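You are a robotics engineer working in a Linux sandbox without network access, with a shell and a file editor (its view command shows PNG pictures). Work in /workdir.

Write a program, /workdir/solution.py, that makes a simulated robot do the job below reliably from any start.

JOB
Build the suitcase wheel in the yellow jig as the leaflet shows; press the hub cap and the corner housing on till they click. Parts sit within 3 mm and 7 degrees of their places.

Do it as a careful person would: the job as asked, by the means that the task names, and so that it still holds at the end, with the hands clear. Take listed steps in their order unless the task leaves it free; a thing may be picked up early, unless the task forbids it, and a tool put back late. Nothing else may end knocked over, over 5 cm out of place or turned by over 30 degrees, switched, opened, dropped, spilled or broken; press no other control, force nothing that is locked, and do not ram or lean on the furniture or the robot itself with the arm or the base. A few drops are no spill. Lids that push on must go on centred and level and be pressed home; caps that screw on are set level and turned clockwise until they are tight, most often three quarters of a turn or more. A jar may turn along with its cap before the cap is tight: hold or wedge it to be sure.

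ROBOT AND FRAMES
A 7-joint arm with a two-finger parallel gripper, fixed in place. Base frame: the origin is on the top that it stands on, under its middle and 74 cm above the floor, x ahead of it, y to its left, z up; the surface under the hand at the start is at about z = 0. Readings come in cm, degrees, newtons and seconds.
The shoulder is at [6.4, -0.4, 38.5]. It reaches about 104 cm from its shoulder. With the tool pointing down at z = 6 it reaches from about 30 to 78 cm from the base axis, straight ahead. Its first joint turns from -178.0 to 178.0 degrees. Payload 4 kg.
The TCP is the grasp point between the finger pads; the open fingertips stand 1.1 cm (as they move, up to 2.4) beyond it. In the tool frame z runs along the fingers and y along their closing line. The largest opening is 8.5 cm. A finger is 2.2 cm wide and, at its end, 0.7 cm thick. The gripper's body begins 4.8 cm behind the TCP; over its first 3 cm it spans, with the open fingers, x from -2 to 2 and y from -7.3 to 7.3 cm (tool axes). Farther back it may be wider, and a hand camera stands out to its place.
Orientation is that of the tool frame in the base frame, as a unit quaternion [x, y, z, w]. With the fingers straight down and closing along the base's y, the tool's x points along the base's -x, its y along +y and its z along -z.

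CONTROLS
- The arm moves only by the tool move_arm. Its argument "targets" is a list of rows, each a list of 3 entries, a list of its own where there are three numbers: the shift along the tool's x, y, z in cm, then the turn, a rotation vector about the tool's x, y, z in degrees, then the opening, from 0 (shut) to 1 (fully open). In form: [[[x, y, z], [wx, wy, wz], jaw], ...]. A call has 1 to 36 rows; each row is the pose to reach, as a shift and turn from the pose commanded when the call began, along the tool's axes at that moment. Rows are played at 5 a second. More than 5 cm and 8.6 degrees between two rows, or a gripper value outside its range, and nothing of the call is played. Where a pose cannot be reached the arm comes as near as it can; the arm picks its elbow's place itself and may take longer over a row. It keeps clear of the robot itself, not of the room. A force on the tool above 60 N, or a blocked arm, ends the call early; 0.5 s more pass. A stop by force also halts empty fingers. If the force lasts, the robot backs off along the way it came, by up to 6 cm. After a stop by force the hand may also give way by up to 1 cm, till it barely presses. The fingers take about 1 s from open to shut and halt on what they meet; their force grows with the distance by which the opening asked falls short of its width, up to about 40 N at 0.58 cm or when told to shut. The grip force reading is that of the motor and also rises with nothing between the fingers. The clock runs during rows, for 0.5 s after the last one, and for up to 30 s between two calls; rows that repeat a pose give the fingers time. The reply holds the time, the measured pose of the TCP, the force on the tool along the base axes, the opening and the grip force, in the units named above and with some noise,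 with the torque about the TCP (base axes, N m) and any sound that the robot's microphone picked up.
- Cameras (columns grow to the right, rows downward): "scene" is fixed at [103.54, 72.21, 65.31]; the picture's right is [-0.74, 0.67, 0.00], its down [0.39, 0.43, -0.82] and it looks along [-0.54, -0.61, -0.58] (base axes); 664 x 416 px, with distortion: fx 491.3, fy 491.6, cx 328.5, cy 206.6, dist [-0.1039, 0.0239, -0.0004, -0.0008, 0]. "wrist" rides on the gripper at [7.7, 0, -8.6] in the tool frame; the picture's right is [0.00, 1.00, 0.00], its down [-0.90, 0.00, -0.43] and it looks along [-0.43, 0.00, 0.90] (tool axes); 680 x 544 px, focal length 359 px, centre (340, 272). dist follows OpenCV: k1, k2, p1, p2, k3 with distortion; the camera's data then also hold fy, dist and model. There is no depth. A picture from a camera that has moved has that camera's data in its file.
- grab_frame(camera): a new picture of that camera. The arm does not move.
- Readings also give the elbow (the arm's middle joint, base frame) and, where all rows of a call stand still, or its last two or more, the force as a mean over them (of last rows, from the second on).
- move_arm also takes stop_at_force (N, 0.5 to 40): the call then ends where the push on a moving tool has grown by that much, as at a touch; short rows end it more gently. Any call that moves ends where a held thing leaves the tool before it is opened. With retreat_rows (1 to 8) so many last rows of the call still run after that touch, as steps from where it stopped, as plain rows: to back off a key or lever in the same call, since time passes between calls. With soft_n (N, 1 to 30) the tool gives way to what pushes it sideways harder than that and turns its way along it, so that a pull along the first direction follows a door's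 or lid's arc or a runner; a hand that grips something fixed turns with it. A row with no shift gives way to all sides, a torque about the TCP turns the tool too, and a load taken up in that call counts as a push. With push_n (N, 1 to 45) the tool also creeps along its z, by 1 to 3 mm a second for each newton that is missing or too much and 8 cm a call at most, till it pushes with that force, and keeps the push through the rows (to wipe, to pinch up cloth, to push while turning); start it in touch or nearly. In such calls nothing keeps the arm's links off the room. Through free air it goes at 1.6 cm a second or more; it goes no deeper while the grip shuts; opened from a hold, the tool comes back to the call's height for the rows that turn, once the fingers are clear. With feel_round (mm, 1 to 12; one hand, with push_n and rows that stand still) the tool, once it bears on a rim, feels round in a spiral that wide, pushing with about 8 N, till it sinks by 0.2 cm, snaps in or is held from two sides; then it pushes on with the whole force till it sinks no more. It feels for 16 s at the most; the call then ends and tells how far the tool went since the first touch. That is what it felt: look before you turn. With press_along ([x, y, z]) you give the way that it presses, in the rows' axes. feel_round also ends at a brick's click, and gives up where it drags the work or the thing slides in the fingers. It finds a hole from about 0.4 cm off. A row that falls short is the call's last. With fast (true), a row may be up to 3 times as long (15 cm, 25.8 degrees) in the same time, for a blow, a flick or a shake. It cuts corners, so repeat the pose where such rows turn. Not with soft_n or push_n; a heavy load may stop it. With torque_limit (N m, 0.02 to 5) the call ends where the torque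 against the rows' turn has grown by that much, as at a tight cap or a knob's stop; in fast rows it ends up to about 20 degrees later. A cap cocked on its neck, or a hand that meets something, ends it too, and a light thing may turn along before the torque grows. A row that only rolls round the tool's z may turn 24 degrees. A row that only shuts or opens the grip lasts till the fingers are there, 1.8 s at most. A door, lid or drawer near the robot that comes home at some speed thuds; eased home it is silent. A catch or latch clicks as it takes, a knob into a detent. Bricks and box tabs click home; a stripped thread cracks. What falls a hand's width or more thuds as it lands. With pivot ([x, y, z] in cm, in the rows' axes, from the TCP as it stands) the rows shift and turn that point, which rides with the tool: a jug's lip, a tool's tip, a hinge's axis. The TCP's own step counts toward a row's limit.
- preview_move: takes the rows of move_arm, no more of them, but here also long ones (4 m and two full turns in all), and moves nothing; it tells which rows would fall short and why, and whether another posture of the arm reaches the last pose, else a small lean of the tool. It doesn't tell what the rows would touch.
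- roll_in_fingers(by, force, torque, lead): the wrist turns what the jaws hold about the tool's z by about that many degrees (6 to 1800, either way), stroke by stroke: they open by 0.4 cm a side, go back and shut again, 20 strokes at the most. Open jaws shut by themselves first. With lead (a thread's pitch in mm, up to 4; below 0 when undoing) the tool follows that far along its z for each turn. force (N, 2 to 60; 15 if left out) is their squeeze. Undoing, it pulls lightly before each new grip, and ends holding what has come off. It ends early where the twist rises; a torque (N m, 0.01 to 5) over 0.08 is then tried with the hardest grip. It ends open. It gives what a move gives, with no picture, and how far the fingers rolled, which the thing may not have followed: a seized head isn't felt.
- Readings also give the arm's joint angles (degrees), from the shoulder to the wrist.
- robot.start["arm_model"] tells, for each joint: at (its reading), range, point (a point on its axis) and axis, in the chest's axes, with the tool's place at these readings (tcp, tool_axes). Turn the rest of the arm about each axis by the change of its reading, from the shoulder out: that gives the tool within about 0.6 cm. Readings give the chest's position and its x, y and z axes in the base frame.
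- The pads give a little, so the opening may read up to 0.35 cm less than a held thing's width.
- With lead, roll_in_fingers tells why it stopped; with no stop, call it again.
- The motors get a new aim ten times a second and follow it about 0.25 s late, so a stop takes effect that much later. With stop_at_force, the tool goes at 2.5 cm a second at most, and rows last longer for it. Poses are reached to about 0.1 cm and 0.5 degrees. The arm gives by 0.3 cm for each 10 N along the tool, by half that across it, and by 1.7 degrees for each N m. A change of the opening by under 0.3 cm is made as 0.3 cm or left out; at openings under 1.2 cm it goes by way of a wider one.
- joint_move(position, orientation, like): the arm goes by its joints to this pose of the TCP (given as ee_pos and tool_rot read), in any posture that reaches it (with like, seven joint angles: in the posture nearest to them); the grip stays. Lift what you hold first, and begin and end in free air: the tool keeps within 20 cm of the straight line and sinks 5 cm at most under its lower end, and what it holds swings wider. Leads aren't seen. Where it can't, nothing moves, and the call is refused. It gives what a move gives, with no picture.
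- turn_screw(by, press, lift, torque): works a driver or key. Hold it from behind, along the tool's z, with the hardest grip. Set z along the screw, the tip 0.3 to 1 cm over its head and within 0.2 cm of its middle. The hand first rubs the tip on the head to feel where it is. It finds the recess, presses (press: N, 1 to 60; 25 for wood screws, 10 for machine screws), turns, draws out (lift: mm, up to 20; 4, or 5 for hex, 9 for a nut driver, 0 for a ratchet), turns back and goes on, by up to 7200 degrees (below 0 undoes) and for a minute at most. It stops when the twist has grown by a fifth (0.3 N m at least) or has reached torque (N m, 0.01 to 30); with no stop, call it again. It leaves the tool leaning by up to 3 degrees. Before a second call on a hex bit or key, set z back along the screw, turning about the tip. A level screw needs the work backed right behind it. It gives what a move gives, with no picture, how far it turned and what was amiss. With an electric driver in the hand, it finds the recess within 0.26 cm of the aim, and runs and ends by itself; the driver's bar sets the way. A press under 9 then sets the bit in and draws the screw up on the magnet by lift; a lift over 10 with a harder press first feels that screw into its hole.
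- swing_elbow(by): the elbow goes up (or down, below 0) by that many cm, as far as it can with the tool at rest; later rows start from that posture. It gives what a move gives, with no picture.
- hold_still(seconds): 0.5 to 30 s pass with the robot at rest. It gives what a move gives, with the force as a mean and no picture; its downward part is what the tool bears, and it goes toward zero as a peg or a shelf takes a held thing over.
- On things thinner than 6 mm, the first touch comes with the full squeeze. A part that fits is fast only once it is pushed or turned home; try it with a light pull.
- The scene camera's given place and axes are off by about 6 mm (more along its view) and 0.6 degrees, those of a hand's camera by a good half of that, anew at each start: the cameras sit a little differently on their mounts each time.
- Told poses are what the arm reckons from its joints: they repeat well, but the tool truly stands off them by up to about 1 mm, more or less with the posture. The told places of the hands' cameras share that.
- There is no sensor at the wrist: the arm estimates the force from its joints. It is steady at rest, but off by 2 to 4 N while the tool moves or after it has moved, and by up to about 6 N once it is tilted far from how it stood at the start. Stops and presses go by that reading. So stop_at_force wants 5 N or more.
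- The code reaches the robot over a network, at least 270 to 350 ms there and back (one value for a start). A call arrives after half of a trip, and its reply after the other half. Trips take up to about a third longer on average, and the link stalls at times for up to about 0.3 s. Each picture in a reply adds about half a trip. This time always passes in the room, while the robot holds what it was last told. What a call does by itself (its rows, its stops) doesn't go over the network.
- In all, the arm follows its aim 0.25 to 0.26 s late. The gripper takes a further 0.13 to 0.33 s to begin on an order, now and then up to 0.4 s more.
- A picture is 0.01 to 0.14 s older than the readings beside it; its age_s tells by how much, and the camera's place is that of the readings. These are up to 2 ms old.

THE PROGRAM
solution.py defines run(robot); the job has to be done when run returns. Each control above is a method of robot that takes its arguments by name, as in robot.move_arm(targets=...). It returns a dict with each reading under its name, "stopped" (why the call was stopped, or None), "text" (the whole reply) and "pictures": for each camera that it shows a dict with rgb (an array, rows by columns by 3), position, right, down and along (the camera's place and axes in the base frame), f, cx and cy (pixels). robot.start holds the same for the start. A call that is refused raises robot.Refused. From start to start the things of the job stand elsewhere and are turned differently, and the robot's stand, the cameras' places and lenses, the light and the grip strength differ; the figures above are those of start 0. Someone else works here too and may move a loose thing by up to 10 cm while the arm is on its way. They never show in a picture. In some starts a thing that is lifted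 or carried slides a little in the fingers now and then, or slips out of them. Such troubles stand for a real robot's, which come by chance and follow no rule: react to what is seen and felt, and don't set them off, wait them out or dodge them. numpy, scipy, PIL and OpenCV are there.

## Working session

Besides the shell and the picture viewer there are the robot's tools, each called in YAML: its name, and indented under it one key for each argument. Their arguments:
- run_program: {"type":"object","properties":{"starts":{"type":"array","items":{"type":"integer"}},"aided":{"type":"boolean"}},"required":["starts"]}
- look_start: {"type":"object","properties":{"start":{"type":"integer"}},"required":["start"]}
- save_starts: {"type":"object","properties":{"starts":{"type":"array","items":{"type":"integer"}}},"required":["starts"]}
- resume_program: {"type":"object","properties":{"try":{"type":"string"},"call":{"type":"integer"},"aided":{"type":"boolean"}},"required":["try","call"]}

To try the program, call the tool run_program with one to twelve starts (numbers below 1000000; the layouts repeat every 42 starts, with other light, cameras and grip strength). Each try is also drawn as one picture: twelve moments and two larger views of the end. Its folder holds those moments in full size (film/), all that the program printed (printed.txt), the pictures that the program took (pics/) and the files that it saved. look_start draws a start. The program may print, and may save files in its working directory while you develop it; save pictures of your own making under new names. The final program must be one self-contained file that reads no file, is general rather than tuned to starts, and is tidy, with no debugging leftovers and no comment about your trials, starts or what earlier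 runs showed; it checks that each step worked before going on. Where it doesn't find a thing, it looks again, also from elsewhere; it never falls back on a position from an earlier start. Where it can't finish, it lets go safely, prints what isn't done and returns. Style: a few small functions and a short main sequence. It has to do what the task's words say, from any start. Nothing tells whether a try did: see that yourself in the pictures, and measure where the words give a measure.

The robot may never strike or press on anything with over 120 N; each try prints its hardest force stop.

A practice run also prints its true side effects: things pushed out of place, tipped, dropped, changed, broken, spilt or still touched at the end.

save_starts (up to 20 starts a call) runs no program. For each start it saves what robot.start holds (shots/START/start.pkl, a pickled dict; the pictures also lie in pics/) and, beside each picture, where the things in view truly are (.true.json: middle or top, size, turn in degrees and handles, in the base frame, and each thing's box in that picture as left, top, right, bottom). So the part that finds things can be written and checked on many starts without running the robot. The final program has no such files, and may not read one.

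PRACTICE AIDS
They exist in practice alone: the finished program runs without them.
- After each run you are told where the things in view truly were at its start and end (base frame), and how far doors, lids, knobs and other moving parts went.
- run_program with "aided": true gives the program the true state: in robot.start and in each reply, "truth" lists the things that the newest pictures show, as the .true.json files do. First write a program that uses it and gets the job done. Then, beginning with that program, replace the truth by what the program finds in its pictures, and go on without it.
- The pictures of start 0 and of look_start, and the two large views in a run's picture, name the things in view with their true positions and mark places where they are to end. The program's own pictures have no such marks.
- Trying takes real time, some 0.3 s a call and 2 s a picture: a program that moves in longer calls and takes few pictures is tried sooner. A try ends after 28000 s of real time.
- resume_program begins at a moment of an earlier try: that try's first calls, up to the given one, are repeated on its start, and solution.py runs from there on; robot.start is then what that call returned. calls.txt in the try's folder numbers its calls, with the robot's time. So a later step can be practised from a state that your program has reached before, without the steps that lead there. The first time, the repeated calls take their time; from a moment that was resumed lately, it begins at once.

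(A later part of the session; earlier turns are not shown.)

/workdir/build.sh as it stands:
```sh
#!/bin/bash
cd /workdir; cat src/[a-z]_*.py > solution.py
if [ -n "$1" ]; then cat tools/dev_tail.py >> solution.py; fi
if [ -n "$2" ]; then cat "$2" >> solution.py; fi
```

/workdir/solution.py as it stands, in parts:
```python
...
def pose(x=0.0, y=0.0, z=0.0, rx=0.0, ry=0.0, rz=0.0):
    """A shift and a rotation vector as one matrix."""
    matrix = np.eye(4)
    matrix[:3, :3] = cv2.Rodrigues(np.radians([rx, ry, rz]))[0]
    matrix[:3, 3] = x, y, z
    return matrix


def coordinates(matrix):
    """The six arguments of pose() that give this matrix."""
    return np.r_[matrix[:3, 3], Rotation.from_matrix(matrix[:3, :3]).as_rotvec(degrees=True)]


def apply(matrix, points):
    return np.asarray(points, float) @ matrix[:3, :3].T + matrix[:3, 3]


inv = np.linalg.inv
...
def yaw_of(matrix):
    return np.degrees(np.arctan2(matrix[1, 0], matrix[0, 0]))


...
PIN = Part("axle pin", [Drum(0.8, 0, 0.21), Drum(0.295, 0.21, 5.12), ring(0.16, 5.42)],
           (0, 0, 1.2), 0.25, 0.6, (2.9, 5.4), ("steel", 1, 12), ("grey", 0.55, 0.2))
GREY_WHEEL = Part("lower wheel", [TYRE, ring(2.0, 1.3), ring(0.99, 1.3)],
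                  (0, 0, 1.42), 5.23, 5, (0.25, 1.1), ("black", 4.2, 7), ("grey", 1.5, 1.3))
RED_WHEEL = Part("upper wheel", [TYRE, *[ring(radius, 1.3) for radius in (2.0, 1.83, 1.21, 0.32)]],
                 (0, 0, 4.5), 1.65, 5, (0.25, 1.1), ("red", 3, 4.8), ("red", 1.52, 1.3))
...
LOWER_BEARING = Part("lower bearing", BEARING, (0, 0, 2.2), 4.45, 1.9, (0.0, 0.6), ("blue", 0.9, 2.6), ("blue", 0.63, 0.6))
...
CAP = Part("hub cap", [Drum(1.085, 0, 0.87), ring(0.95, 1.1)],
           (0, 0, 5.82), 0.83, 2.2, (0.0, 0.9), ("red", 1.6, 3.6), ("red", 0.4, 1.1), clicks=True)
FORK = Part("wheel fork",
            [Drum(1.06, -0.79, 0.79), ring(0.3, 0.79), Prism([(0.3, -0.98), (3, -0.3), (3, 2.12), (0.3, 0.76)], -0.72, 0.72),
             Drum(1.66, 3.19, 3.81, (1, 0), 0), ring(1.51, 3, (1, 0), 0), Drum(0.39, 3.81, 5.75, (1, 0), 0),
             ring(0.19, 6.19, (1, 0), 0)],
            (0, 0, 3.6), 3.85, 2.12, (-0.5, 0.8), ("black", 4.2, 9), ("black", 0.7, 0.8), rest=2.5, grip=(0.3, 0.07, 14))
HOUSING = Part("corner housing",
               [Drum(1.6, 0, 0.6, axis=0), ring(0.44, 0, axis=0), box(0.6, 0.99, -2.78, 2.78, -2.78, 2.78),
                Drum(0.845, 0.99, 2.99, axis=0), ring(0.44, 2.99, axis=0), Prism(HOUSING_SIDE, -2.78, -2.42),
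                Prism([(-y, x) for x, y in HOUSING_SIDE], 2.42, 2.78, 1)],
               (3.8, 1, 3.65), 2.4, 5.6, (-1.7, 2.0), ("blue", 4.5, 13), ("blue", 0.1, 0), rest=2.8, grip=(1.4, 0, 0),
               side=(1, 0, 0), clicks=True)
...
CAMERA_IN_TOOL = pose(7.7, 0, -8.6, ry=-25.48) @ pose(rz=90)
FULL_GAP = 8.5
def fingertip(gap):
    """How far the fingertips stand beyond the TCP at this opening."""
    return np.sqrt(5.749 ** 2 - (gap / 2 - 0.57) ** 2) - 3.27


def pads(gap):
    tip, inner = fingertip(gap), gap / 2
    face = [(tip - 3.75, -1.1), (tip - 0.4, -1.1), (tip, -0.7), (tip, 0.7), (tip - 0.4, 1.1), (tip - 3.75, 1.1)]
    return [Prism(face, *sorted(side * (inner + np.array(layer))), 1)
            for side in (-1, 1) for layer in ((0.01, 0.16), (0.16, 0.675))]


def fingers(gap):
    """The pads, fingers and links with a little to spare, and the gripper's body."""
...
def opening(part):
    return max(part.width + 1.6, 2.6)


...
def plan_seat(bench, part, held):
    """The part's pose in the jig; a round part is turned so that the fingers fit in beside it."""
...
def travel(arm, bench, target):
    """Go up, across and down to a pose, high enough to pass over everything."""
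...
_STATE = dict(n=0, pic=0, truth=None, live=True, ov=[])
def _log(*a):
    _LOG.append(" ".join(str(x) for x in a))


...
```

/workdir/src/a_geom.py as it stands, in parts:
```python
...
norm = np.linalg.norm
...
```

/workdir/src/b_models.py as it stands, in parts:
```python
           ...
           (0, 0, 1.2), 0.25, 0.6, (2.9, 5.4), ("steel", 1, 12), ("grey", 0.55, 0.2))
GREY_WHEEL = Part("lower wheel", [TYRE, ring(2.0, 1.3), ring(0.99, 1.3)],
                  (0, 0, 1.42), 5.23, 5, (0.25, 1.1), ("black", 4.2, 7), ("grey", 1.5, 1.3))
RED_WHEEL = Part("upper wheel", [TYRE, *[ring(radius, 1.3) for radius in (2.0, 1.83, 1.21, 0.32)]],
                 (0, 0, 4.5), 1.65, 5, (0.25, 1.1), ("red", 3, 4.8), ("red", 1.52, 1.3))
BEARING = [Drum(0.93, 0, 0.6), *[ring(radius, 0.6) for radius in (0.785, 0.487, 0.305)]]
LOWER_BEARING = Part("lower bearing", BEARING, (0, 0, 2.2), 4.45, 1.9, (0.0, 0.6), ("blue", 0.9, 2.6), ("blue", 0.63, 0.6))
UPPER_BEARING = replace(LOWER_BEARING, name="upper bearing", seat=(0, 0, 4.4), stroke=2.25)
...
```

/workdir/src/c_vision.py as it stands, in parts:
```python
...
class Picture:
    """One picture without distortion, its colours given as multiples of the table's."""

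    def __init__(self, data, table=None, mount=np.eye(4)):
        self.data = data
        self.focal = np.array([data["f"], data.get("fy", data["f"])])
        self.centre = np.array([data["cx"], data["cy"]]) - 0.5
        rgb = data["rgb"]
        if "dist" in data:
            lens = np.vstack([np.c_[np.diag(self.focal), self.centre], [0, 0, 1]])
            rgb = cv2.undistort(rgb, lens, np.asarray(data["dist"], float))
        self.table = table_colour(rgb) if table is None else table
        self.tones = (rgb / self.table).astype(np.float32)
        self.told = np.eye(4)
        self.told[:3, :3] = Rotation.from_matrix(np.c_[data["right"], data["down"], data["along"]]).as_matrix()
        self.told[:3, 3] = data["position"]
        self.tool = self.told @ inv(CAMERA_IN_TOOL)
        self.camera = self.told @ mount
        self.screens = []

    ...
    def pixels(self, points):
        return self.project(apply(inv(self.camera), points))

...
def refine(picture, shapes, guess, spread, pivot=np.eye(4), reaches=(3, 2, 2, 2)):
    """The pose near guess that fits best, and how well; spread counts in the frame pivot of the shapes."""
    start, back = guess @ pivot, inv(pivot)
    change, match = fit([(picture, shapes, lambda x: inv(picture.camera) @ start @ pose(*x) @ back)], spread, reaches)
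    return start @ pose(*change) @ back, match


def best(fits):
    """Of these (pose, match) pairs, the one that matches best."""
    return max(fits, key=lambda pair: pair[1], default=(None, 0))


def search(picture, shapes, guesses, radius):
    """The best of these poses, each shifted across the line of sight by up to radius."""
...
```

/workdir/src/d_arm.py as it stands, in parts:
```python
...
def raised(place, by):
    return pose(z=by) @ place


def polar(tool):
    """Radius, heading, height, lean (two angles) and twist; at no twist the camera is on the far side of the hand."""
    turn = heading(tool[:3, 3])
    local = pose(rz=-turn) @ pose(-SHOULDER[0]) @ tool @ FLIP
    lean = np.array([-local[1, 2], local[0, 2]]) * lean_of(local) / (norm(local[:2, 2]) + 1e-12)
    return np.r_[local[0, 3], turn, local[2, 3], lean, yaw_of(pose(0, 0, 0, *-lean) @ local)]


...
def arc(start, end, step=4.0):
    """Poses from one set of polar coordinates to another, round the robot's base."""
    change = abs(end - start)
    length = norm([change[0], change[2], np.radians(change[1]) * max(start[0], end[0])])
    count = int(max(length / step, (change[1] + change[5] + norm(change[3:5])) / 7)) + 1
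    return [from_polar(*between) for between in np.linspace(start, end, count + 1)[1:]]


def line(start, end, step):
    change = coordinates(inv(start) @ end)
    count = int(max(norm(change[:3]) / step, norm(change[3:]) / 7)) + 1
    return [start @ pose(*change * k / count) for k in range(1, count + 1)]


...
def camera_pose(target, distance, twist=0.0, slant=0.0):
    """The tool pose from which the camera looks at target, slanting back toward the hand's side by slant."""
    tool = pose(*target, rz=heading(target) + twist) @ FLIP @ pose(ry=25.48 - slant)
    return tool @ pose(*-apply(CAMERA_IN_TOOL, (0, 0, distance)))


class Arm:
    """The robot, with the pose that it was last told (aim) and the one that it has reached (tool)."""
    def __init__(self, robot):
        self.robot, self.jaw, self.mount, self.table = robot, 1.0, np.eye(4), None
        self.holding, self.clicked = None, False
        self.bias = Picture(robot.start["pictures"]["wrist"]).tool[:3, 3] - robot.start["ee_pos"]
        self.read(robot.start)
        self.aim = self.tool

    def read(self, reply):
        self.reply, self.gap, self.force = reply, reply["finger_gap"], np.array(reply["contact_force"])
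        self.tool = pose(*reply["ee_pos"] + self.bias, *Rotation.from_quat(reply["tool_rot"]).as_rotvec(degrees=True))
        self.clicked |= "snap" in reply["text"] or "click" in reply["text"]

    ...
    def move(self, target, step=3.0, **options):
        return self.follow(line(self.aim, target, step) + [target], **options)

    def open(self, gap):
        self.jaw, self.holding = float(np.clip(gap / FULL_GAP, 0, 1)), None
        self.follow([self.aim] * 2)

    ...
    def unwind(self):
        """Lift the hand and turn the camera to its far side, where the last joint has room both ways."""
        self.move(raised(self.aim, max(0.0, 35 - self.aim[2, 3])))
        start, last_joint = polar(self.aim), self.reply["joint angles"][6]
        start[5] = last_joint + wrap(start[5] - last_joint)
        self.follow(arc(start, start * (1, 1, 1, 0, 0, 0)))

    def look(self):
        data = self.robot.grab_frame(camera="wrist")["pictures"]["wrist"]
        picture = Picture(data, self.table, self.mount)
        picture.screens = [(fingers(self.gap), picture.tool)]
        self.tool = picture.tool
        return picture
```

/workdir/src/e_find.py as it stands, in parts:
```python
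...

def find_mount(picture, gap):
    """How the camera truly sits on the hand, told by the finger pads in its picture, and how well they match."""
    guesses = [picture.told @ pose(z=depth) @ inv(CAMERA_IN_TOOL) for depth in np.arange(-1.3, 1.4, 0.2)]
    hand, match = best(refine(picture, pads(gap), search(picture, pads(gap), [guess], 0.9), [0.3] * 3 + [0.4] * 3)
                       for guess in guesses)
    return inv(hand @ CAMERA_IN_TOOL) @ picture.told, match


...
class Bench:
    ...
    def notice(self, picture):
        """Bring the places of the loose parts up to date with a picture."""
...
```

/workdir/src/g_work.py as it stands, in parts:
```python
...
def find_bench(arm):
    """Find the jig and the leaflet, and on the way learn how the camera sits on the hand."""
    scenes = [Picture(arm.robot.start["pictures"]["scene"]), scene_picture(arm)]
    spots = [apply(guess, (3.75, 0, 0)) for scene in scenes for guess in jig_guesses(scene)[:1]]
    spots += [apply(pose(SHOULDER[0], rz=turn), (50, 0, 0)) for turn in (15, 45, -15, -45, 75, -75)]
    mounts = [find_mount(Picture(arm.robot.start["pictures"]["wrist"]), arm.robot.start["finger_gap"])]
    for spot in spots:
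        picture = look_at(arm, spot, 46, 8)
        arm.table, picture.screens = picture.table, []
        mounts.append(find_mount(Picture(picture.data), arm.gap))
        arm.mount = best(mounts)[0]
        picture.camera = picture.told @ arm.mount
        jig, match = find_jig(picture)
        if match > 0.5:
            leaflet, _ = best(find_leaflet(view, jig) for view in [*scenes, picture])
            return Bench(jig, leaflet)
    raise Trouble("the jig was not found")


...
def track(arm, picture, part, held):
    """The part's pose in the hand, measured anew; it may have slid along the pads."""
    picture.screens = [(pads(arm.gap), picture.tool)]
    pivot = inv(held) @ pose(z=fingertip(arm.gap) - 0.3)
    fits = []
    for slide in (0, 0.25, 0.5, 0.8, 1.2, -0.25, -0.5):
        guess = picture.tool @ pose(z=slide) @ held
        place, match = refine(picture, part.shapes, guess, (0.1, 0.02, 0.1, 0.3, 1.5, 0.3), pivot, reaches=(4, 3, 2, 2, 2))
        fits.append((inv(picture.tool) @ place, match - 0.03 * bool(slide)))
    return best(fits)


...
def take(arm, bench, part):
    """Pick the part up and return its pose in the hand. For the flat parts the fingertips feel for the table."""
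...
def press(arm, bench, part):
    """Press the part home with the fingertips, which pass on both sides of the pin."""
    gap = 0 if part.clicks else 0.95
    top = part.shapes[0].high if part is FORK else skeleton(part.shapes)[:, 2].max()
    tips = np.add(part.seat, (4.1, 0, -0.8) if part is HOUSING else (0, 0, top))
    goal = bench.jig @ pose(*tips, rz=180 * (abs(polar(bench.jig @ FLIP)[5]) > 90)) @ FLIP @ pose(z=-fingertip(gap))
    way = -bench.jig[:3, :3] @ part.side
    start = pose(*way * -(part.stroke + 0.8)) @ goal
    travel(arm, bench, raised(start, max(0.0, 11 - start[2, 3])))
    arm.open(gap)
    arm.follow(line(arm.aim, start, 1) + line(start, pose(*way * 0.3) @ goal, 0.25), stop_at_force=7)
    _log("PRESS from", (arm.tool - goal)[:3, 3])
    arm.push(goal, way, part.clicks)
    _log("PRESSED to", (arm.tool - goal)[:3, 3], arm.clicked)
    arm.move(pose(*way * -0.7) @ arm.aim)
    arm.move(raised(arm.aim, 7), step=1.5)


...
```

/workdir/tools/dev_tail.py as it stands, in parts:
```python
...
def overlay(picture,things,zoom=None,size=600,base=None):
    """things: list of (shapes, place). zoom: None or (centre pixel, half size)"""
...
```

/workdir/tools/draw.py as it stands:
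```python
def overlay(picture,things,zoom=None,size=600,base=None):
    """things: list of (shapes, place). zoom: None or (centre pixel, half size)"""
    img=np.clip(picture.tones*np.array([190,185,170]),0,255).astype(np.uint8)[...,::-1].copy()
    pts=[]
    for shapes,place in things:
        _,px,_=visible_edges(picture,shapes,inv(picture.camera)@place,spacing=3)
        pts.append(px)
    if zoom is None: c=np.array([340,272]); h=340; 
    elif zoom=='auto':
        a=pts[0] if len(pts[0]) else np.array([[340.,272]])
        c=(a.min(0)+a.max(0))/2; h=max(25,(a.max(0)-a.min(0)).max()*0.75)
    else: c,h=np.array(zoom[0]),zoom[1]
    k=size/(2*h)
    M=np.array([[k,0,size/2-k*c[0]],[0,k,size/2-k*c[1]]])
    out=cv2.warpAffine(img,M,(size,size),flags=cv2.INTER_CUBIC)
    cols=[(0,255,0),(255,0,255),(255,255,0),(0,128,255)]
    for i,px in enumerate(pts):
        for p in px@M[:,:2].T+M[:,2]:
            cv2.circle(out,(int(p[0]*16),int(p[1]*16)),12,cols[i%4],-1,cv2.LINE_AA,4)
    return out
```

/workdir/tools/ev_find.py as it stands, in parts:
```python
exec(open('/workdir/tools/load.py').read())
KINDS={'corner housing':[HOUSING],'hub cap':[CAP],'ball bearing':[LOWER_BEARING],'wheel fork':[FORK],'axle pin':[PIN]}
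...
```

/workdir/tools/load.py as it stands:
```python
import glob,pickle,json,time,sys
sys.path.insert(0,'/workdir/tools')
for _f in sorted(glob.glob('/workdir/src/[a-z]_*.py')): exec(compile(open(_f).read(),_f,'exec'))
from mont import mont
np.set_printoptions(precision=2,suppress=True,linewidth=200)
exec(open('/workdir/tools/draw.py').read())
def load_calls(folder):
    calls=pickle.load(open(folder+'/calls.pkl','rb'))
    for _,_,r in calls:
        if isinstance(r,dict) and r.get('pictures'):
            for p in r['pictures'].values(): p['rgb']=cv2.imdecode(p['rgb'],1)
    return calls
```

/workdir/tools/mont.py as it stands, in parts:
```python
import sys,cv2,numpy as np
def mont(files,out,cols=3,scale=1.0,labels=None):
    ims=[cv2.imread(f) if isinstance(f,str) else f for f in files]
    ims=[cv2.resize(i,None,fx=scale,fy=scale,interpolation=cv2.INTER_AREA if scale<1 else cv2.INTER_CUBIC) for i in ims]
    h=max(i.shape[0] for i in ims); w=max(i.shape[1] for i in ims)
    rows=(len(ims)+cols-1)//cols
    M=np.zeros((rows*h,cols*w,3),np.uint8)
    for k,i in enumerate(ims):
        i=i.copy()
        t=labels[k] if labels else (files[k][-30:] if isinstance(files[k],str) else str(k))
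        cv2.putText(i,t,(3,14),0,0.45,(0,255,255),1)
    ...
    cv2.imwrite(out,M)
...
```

```bash
cd /workdir; python3 - <<'E'
import re
def sub(f,a,b):
    s=open(f).read(); assert s.count(a)==1,(f,a,s.count(a)); open(f,'w').write(s.replace(a,b))
sub('src/c_vision.py','''    def __init__(self, data, table=None, mount=np.eye(4)):
        self.data = data
''','''    def __init__(self, data, table=None, hand=np.eye(4), mount=np.eye(4)):
        self.data = data
''')
sub('src/c_vision.py','''        self.told = np.eye(4)
        self.told[:3, :3] = Rotation.from_matrix(np.c_[data["right"], data["down"], data["along"]]).as_matrix()
        self.told[:3, 3] = data["position"]
        self.tool = self.told @ inv(CAMERA_IN_TOOL)
        self.camera = self.told @ mount
''','''        axes = Rotation.from_matrix(np.c_[data["right"], data["down"], data["along"]])
        self.tool = pose(*data["position"], *axes.as_rotvec(degrees=True)) @ hand
        self.camera = self.tool @ mount
''')
sub('src/c_vision.py','''"""One picture without distortion, its colours given as multiples of the table's."""''','''"""One picture without distortion, its colours given as multiples of the table's.

    For the hand's camera, hand leads from the camera's told place to the tool, and mount from there to its true place."""''')
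sub('src/d_arm.py','''        self.robot, self.jaw, self.mount, self.table = robot, 1.0, np.eye(4), None
        self.holding, self.clicked = None, False
        self.bias = Picture(robot.start["pictures"]["wrist"]).tool[:3, 3] - robot.start["ee_pos"]
        self.read(robot.start)
        self.aim = self.tool
''','''        self.robot, self.jaw, self.mount, self.table = robot, 1.0, CAMERA_IN_TOOL, None
        self.holding, self.clicked, self.bias = None, False, np.zeros(3)
        self.read(robot.start)
        self.aim = self.tool
        self.hand = inv(Picture(robot.start["pictures"]["wrist"]).camera) @ self.tool
''')
sub('src/d_arm.py','''        data = self.robot.grab_frame(camera="wrist")["pictures"]["wrist"]
        picture = Picture(data, self.table, self.mount)
        picture.screens = [(fingers(self.gap), picture.tool)]
        self.tool = picture.tool
''','''        """A picture from the hand; the readings of the tool's place are brought in line with it."""
        data = self.robot.grab_frame(camera="wrist")["pictures"]["wrist"]
        picture = Picture(data, self.table, self.hand, self.mount)
        picture.screens = [(fingers(self.gap), picture.tool)]
        drift = 0.4 * (picture.tool - self.tool)[:3, 3]
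        self.bias, self.aim, self.tool = self.bias + drift, pose(*drift) @ self.aim, picture.tool
''')
sub('src/e_find.py','''def find_mount(picture, gap):
    """How the camera truly sits on the hand, told by the finger pads in its picture, and how well they match."""
    guesses = [picture.told @ pose(z=depth) @ inv(CAMERA_IN_TOOL) for depth in np.arange(-1.3, 1.4, 0.2)]
''','''def find_mount(data, gap):
    """How the camera truly sits on the hand, told by the finger pads in its picture, and how well they match."""
    picture = Picture(data)
    guesses = [picture.camera @ pose(z=depth) @ inv(CAMERA_IN_TOOL) for depth in np.arange(-1.5, 1.6, 0.2)]
''')
sub('src/e_find.py','return inv(hand @ CAMERA_IN_TOOL) @ picture.told, match','return inv(hand) @ picture.camera, match')
sub('src/g_work.py','find_mount(Picture(arm.robot.start["pictures"]["wrist"]), ','find_mount(arm.robot.start["pictures"]["wrist"], ')
sub('src/g_work.py','find_mount(Picture(picture.data), arm.gap)','find_mount(picture.data, arm.gap)')
sub('src/g_work.py','picture.camera = picture.told @ arm.mount','picture.camera = picture.tool @ arm.mount')
sub('src/g_work.py','''    arm.move(pose(*way * -0.7) @ arm.aim)
    arm.move(raised(arm.aim, 7), step=1.5)
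''','''    if gap:
        arm.open(2.2)
    arm.move(pose(*way * -0.7) @ arm.aim)
    arm.move(raised(arm.aim, 7), step=1.5)
''')
sub('src/g_work.py','''    """The part's pose in the hand, measured anew; it may have slid along the pads."""
    picture.screens = [(pads(arm.gap), picture.tool)]
    pivot = inv(held) @ pose(z=fingertip(arm.gap) - 0.3)
    fits = []
    for slide in (0, 0.25, 0.5, 0.8, 1.2, -0.25, -0.5):
        guess = picture.tool @ pose(z=slide) @ held
        place, match = refine(picture, part.shapes, guess, (0.1, 0.02, 0.1, 0.3, 1.5, 0.3), pivot, reaches=(4, 3, 2, 2, 2))
        fits.append((inv(picture.tool) @ place, match - 0.03 * bool(slide)))
    return best(fits)
''','''    """The part's pose in the hand, measured anew: it may have slid down between the pads, or moved freely."""
    picture.screens = [(pads(arm.gap), picture.tool)]
    place = picture.tool @ held
    pivot = inv(place) @ pose(*apply(picture.tool, (0, 0, fingertip(arm.gap) - 0.3)), rz=yaw_of(picture.tool @ pose(rz=-90)))
    pivot = pivot @ pose(rz=90)
    tight, loose = (0.015, 0.015, 0.1, 0.2, 0.4, 0.2), (0.15, 0.02, 0.15, 0.3, 3, 0.3)
    guesses = [(raised(place, -slide), tight, 0.03 * bool(slide)) for slide in (0, 0.25, 0.5, 0.8, 1.1, 1.5, -0.25, -0.5)]
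    swung = [place @ pivot @ pose(0, 0, -slide, ry=turn) @ inv(pivot) for slide in (0, 0.5) for turn in range(-24, 25, 4)]
    guesses += [(guess, loose, 0.08) for guess in (place, search(picture, part.shapes, swung, 0.5))]
    fits = [(refine(picture, part.shapes, guess, spread, pivot, (4, 3, 2, 2, 2)), doubt) for guess, spread, doubt in guesses]
    return best((inv(picture.tool) @ place, match - doubt) for (place, match), doubt in fits)
''')
E
cat > tools/x_drop.py <<'E'


# ---- drop experiment
def _run(robot):
    import os
    rng = np.random.default_rng(int(abs(robot.start["ee_pos"][0] * 100)))
    arm = Arm(robot)
    arm.unwind()
    bench = find_bench(arm)
    out = []
    for part in [HOUSING, FORK, CAP, LOWER_BEARING, RED_WHEEL, GREY_WHEEL, PIN, HOUSING, FORK, CAP]:
        try:
            held = take(arm, bench, part)
        except Trouble as t:
            _log("TROUBLE", t); arm.open(opening(part)); arm.move(raised(arm.aim, max(0.0, 14 - arm.aim[2, 3]))); continue
        target = raised(bench.jig @ plan_seat(bench, part, held) @ inv(held), 6)
        up, over = (raised(place, max(0.0, 14.5 - place[2, 3])) for place in (arm.aim, target))
        path = line(arm.aim, up, 3) + arc(polar(up), polar(over))
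        k = int(rng.integers(2, len(path) - 1))
        path = path[:k + 4] + [path[:k + 4][-1]] * 2
        rows = [coordinates(inv(arm.aim) @ p) for p in path]
        wide = min(1.0, (part.width + 1.5) / FULL_GAP)
        arm.read(robot.move_arm(targets=[[r[:3].tolist(), r[3:].tolist(), wide if i >= k - 1 else 0.0] for i, r in enumerate(rows)]))
        arm.aim, arm.jaw, arm.holding = path[-1], wide, None
        spot = np.r_[path[min(k + 2, len(path) - 1)][:2, 3], 0]
        travel(arm, bench, camera_pose(spot, 40, 0, 8))
        picture = arm.look()
        truth = _STATE["truth"]
        _log("DROPPED", part.name, "row", k, "of", len(path), "at", path[k][:3, 3])
        out.append(dict(part=part.name, k=k, at=path[k][:3, 3], data=picture.data, table=arm.table, hand=arm.hand, mount=arm.mount, truth=truth, jig=bench.jig, leaflet=bench.leaflet, gap=arm.gap, call=_STATE["n"]))
        bench.notice(picture)
        _pickle.dump(out, open("drops.pkl", "wb"))
        if len(out) == 7: break
E
./build.sh dev tools/x_drop.py; python3 -c "import ast;ast.parse(open('solution.py').read())"
```

```text
(no output)
```

run_program:
  starts: [7,26,27,28,29,30,31,1]
  aided: true

```text
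start 7: the program ran to its end; ended at 211 s after 97 calls; force stops 0; side effects: none; picture: runs/019_start7/film.png
truly, at the start (base frame, cm): axle pin middle [63.5, 10.6, 2.7], turned -41.0 degrees; spinner wheel middle [70.2, 13.0, 0.7], turned -165.0 degrees; ball bearing middle [54.8, 29.9, 0.3], turned 113.0 degrees; wheel fork middle [81.4, 13.7, 2.5], turned 50.0 degrees; ball bearing middle [50.7, 30.9, 0.3], turned 56.0 degrees; spinner wheel middle [42.5, 15.0, 0.7], turned -177.0 degrees; hub cap middle [47.9, 41.9, 0.6], turned -101.0 degrees; corner housing middle [37.9, 4.2, 2.8], turned -163.0 degrees; wheel leaflet middle [61.8, -11.5, 13.3], turned -178.0 degrees
truly, at the end (base frame, cm):

start 26: the program ran to its end; ended at 192 s after 93 calls; force stops 0; side effects: none; picture: runs/019_start26/film.png
truly, at the start (base frame, cm): axle pin middle [79.1, 26.2, 2.7], turned 7.0 degrees; spinner wheel middle [56.6, 29.5, 0.7], turned -66.0 degrees; ball bearing middle [29.7, 12.5, 0.3], turned -105.0 degrees; wheel fork middle [68.9, 3.5, 2.5], turned 37.0 degrees; ball bearing middle [24.9, 16.2, 0.3], turned 169.0 degrees; spinner wheel middle [30.1, 28.2, 0.7], turned -160.0 degrees; hub cap middle [47.7, 3.0, 0.6], turned 149.0 degrees; corner housing middle [37.0, 17.8, 2.8], turned -120.0 degrees; wheel leaflet middle [45.8, -13.7, 13.3], turned -178.0 degrees; fork board middle [71.6, 5.4, 1.3], turned -160.0 degrees
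truly, at the end (base frame, cm):

start 27: the program ran to its end; ended at 250 s after 118 calls; force stops 0; side effects: none; picture: runs/019_start27/film.png
truly, at the start (base frame, cm): axle pin middle [77.4, 17.4, 2.7], turned 84.0 degrees; spinner wheel middle [83.5, 29.9, 0.7], turned -158.0 degrees; ball bearing middle [60.9, 9.9, 0.3], turned 68.0 degrees; wheel fork middle [74.8, 8.3, 2.5], turned 25.0 degrees; ball bearing middle [43.6, 15.7, 0.3], turned 109.0 degrees; spinner wheel middle [44.9, 32.5, 0.7], turned 142.0 degrees; hub cap middle [40.9, 8.0, 0.6], turned -120.0 degrees; corner housing middle [34.3, 13.6, 2.8], turned -118.0 degrees; wheel leaflet middle [64.4, -8.2, 13.3], turned 175.0 degrees; fork board middle [77.8, 9.6, 1.3], turned -172.0 degrees
truly, at the end (base frame, cm): axle pin middle [77.4, 17.4, 2.7], turned 84.0 degrees; spinner wheel middle [78.4, 27.8, 0.7], turned -153.0 degrees; ball bearing middle [61.1, 17.6, 1.1], turned 62.0 degrees; wheel fork middle [74.2, 14.1, 1.7], turned -97.0 degrees; ball bearing middle [44.1, 17.8, 0.3], turned 115.0 degrees; spinner wheel middle [55.4, 33.9, 0.7], turned -54.0 degrees; hub cap middle [53.3, 13.4, 0.6], turned -5.0 degrees; corner housing middle [44.7, 15.0, 2.4], turned -150.0 degrees; wheel leaflet middle [64.4, -8.2, 13.3], turned 175.0 degrees; fork board middle [77.8, 9.6, 1.3], turned -172.0 degrees

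start 28: the program ran to its end; ended at 203 s after 97 calls; force stops 0; side effects: none; picture: runs/019_start28/film.png
truly, at the start (base frame, cm): axle pin middle [59.3, 25.6, 2.7], turned -73.0 degrees; spinner wheel middle [50.6, 6.6, 0.7], turned 38.0 degrees; ball bearing middle [73.1, 31.1, 0.3], turned 160.0 degrees; wheel fork middle [75.1, 2.3, 2.5], turned 12.0 degrees; ball bearing middle [65.3, 28.7, 0.3], turned -81.0 degrees; spinner wheel middle [31.8, 24.4, 0.7], turned -160.0 degrees; hub cap middle [38.6, 0.7, 0.6], turned -27.0 degrees; corner housing middle [30.5, 7.1, 2.8], turned -163.0 degrees; wheel leaflet middle [47.4, -16.2, 13.3], turned -175.0 degrees
truly, at the end (base frame, cm): axle pin middle [65.1, 22.9, 1.0], turned -59.0 degrees; spinner wheel middle [56.6, 9.9, 1.1], turned -13.0 degrees; ball bearing middle [73.1, 31.1, 0.3], turned 160.0 degrees; wheel fork middle [59.9, 1.2, 1.5], turned -176.0 degrees; ball bearing middle [64.5, 23.6, 0.3], turned -61.0 degrees; spinner wheel middle [41.8, 23.3, 0.7], turned -167.0 degrees; hub cap middle [37.8, 1.0, 0.6], turned -26.0 degrees; corner housing middle [39.4, 7.1, 2.4], turned 99.0 degrees; fork board middle [78.3, 2.8, 1.3], turned 175.0 degrees; wheel leaflet middle [47.4, -16.2, 13.3], turned -175.0 degrees

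start 29: the program ran to its end; ended at 284 s after 150 calls; force stops 0; side effects: none; picture: runs/019_start29/film.png
truly, at the start (base frame, cm): axle pin middle [70.8, 15.7, 2.7], turned -7.0 degrees; spinner wheel middle [77.6, 22.0, 0.7], turned 104.0 degrees; ball bearing middle [53.7, 30.9, 0.3], turned -109.0 degrees; wheel fork middle [78.1, 10.0, 2.5], turned 13.0 degrees; ball bearing middle [44.9, 14.0, 0.3], turned 0.0 degrees; spinner wheel middle [33.4, 34.2, 0.7], turned 149.0 degrees; hub cap middle [47.0, 31.0, 0.6], turned 20.0 degrees; corner housing middle [30.0, 11.2, 2.8], turned -146.0 degrees
truly, at the end (base frame, cm): axle pin middle [73.1, 13.5, 1.0], turned 67.0 degrees; spinner wheel middle [84.1, 27.5, 0.7], turned 125.0 degrees; ball bearing middle [52.2, 33.9, 0.3], turned -143.0 degrees; wheel fork middle [73.0, 12.5, 1.9], turned -136.0 degrees; ball bearing middle [44.9, 14.0, 0.3], turned 0.0 degrees; spinner wheel middle [44.9, 24.4, 0.7], turned -52.0 degrees; hub cap middle [51.3, 28.6, 0.6], turned -7.0 degrees; corner housing middle [40.5, 7.3, 2.8], turned -131.0 degrees; wheel leaflet middle [48.6, -7.6, 13.3], turned 172.0 degrees

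start 30: the program ran to its end; ended at 301 s after 150 calls; force stops 0; side effects: none; picture: runs/019_start30/film.png
truly, at the start (base frame, cm): axle pin middle [74.0, 25.4, 2.7], turned -40.0 degrees; spinner wheel middle [80.4, 35.9, 0.7], turned 105.0 degrees; ball bearing middle [55.5, 13.1, 0.3], turned -98.0 degrees; wheel fork middle [74.1, 13.8, 2.5], turned 19.0 degrees; ball bearing middle [61.1, 37.4, 0.3], turned -174.0 degrees; spinner wheel middle [43.1, 31.6, 0.7], turned 179.0 degrees; hub cap middle [29.4, 23.7, 0.6], turned 169.0 degrees; corner housing middle [39.4, 10.8, 2.8], turned -173.0 degrees
truly, at the end (base frame, cm):

start 31: the program ran to its end; ended at 198 s after 93 calls; force stops 0; side effects: none; picture: runs/019_start31/film.png
truly, at the start (base frame, cm): axle pin middle [83.3, 23.5, 2.7], turned -138.0 degrees; spinner wheel middle [52.8, 9.1, 0.7], turned 9.0 degrees; ball bearing middle [62.3, 4.8, 0.3], turned -68.0 degrees; wheel fork middle [72.2, 10.9, 2.5], turned 20.0 degrees; ball bearing middle [50.0, 31.0, 0.3], turned -93.0 degrees; spinner wheel middle [26.3, 18.3, 0.7], turned 170.0 degrees; hub cap middle [34.7, 22.8, 0.6], turned 88.0 degrees; corner housing middle [28.4, 9.3, 2.8], turned -122.0 degrees
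truly, at the end (base frame, cm):

start 1: the program ran to its end; ended at 292 s after 141 calls; force stops 0; side effects: none; picture: runs/019_start1/film.png
truly, at the start (base frame, cm): axle pin middle [63.1, 30.0, 2.7], turned -1.0 degrees; spinner wheel middle [73.3, 16.0, 0.7], turned 6.0 degrees; ball bearing middle [46.3, 34.3, 0.3], turned -141.0 degrees; wheel fork middle [57.3, 8.3, 2.5], turned 19.0 degrees; ball bearing middle [23.9, 30.4, 0.3], turned -158.0 degrees; spinner wheel middle [35.1, 31.5, 0.7], turned 161.0 degrees; hub cap middle [51.1, 35.4, 0.6], turned 22.0 degrees; corner housing middle [27.6, 13.8, 2.8], turned -156.0 degrees; wheel leaflet middle [47.8, -10.2, 13.3], turned 179.0 degrees; fork board middle [60.5, 9.2, 1.3], turned -178.0 degrees
truly, at the end (base frame, cm): axle pin middle [58.5, 29.4, 1.0], turned 13.0 degrees; spinner wheel middle [74.2, 20.4, 0.7], turned -28.0 degrees; ball bearing middle [51.2, 28.6, 0.3], turned -164.0 degrees; wheel fork middle [62.0, 18.1, 2.2], turned -25.0 degrees; ball bearing middle [23.9, 30.4, 0.3], turned -158.0 degrees; spinner wheel middle [38.0, 38.0, 0.7], turned 164.0 degrees; hub cap middle [55.4, 26.0, 1.4], turned -36.0 degrees; corner housing middle [52.2, 13.9, 2.8], turned 4.0 degrees; fork board middle [60.5, 9.2, 1.3], turned -178.0 degrees; wheel leaflet middle [47.8, -10.2, 13.3], turned 179.0 degrees
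```

```bash
cd /workdir; cat > /tmp/d.py <<'E'
exec(open('/workdir/tools/load.py').read())
import glob
names={'corner housing':'corner housing','wheel fork':'wheel fork','hub cap':'hub cap','lower bearing':'ball bearing','upper wheel':'spinner wheel','lower wheel':'spinner wheel','axle pin':'axle pin'}
rows={}
for f in sorted(glob.glob('runs/019_start*')):
    for d in pickle.load(open(f+'/drops.pkl','rb')):
        c=[t for t in d['truth'] if t['name']==names[d['part']]]
        p=Picture(d['data'],d['table'],d['hand'],d['mount'])
        if not c: print(f,d['part'],'not in view'); continue
        t=min(c,key=lambda t:norm(np.array(t['centre'][:2])-d['at'][:2]))
        px=p.pixels(np.array([t['centre']]))[0]
        img=overlay(p,[],(px,45),200)
        cv2.putText(img,f"{f[14:]} k{d['k']} t{t.get('tilt')} z{t['centre'][2]}",(2,12),0,0.4,(0,255,255),1)
        rows.setdefault(d['part'],[]).append(img)
print(t)
n=max(map(len,rows.values()))
cv2.imwrite('/tmp/a.jpg',np.vstack([np.hstack((r+[r[0]*0]*n)[:n]) for r in rows.values()]))
E
python3 /tmp/d.py; grep -h TROUBLE runs/019_start*/log.txt | sort | uniq -c
```

```text
runs/019_start26 hub cap not in view
runs/019_start26 lower bearing not in view
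runs/019_start26 upper wheel not in view
runs/019_start26 lower wheel not in view
runs/019_start26 axle pin not in view
runs/019_start30 hub cap not in view
runs/019_start30 lower bearing not in view
runs/019_start30 upper wheel not in view
runs/019_start30 lower wheel not in view
runs/019_start31 upper wheel not in view
runs/019_start31 lower wheel not in view
runs/019_start31 axle pin not in view
runs/019_start7 hub cap not in view
runs/019_start7 lower bearing not in view
runs/019_start7 upper wheel not in view
runs/019_start7 lower wheel not in view
runs/019_start7 axle pin not in view
{'name': 'wheel fork', 'centre': [78.7, 16.3, 2.2], 'size': [3.4, 3.8, 7.3], 'yaw': -98.0, 'tilt': 67, 'foot_top_z': [-0.8, 5.1]}
      6 TROUBLE it is no longer where it was seen
      9 TROUBLE it was not found
```

View /tmp/a.jpg

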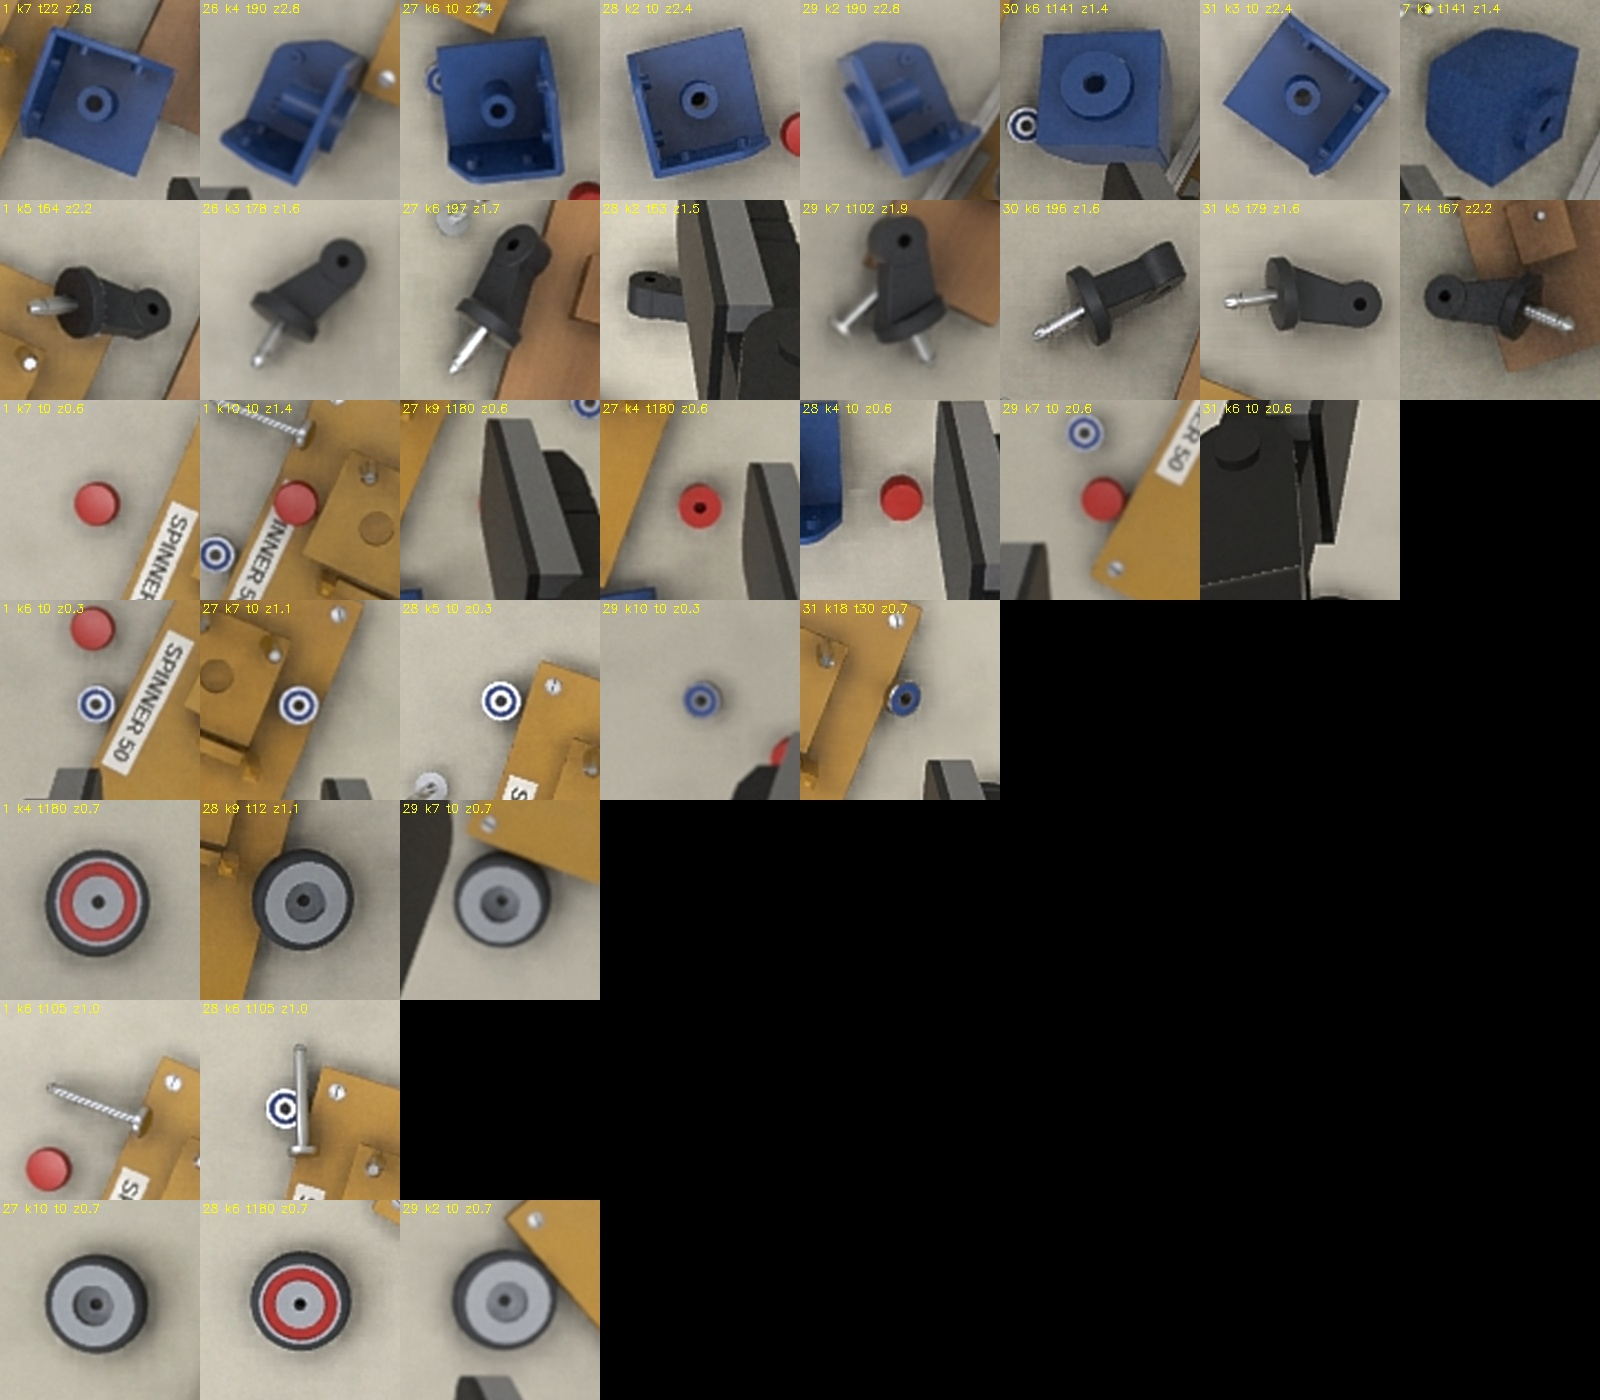

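```bash
cd /workdir; python3 - <<'E'
import pickle
for s in (7,26,30,31):
    for d in pickle.load(open(f'runs/019_start{s}/drops.pkl','rb')): print(s,d['part'],d['k'],d['at'].round(1),len(d['truth']),[ (t['name'][-5:],t['centre'],t['tilt']) for t in d['truth'] if d['part'].split()[-1] in t['name']])
E
python3 -c "
import cv2
im=cv2.imread('/workdir/runs/019_start7/film.png'); cv2.imwrite('/tmp/a.jpg',im)"
```

```text
7 corner housing 9 [53.7 17.7 14.5] 10 [('using', [61.0, 3.8, 1.4], 141)]
7 wheel fork 4 [78.1 17.  14.5] 10 [(' fork', [78.7, 16.3, 2.2], 67), ('board', [83.6, 16.1, 1.3], 0)]
7 hub cap 6 [54.4 33.8 14.5] 0 []
7 lower bearing 13 [58.8 24.9 14.5] 0 []
7 upper wheel 6 [53.5 19.  14.5] 0 []
7 lower wheel 5 [66.6 16.8 14.5] 0 []
7 axle pin 6 [61.6 19.5 14.5] 0 []
26 corner housing 4 [40.2 18.3 14.5] 10 [('using', [41.2, 24.7, 2.8], 90)]
26 wheel fork 3 [68.9  7.  14.5] 10 [(' fork', [72.8, 15.7, 1.6], 78), ('board', [71.6, 5.4, 1.3], 0)]
26 hub cap 3 [47.5  3.2 14.5] 0 []
26 lower bearing 8 [41.5 19.4 14.5] 0 []
26 upper wheel 11 [53.1 19.3 14.5] 0 []
26 lower wheel 6 [56.5 21.9 14.5] 0 []
26 axle pin 6 [65.6 20.9 14.5] 0 []
30 corner housing 6 [49.9 16.1 14.5] 10 [('using', [58.4, 10.3, 1.4], 141)]
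30 wheel fork 6 [63.9 20.6 14.5] 10 [(' fork', [80.9, 23.1, 1.6], 96), ('board', [77.3, 14.7, 1.3], 0)]
30 hub cap 10 [53.8 24.1 14.5] 0 []
30 lower bearing 4 [61.5 34.  14.5] 0 []
30 upper wheel 6 [52.4 27.7 14.5] 0 []
30 lower wheel 7 [67.1 26.  14.5] 0 []
31 corner housing 3 [29.4  9.7 14.5] 9 [('using', [35.9, 11.9, 2.4], 0)]
31 wheel fork 5 [65.4 17.9 14.5] 10 [(' fork', [67.3, 21.3, 1.6], 79), ('board', [75.3, 11.9, 1.3], 0)]
31 hub cap 6 [45.3 23.6 14.5] 10 [('b cap', [33.3, 23.2, 0.6], 0)]
31 lower bearing 18 [58.  18.6 14.5] 10 [('aring', [57.6, 15.7, 0.7], 30), ('aring', [50.0, 31.0, 0.3], 0)]
31 upper wheel 5 [32.6 20.7 14.5] 0 []
31 lower wheel 8 [56.  19.7 14.5] 0 []
31 axle pin 5 [71.5 23.6 14.5] 0 []
```

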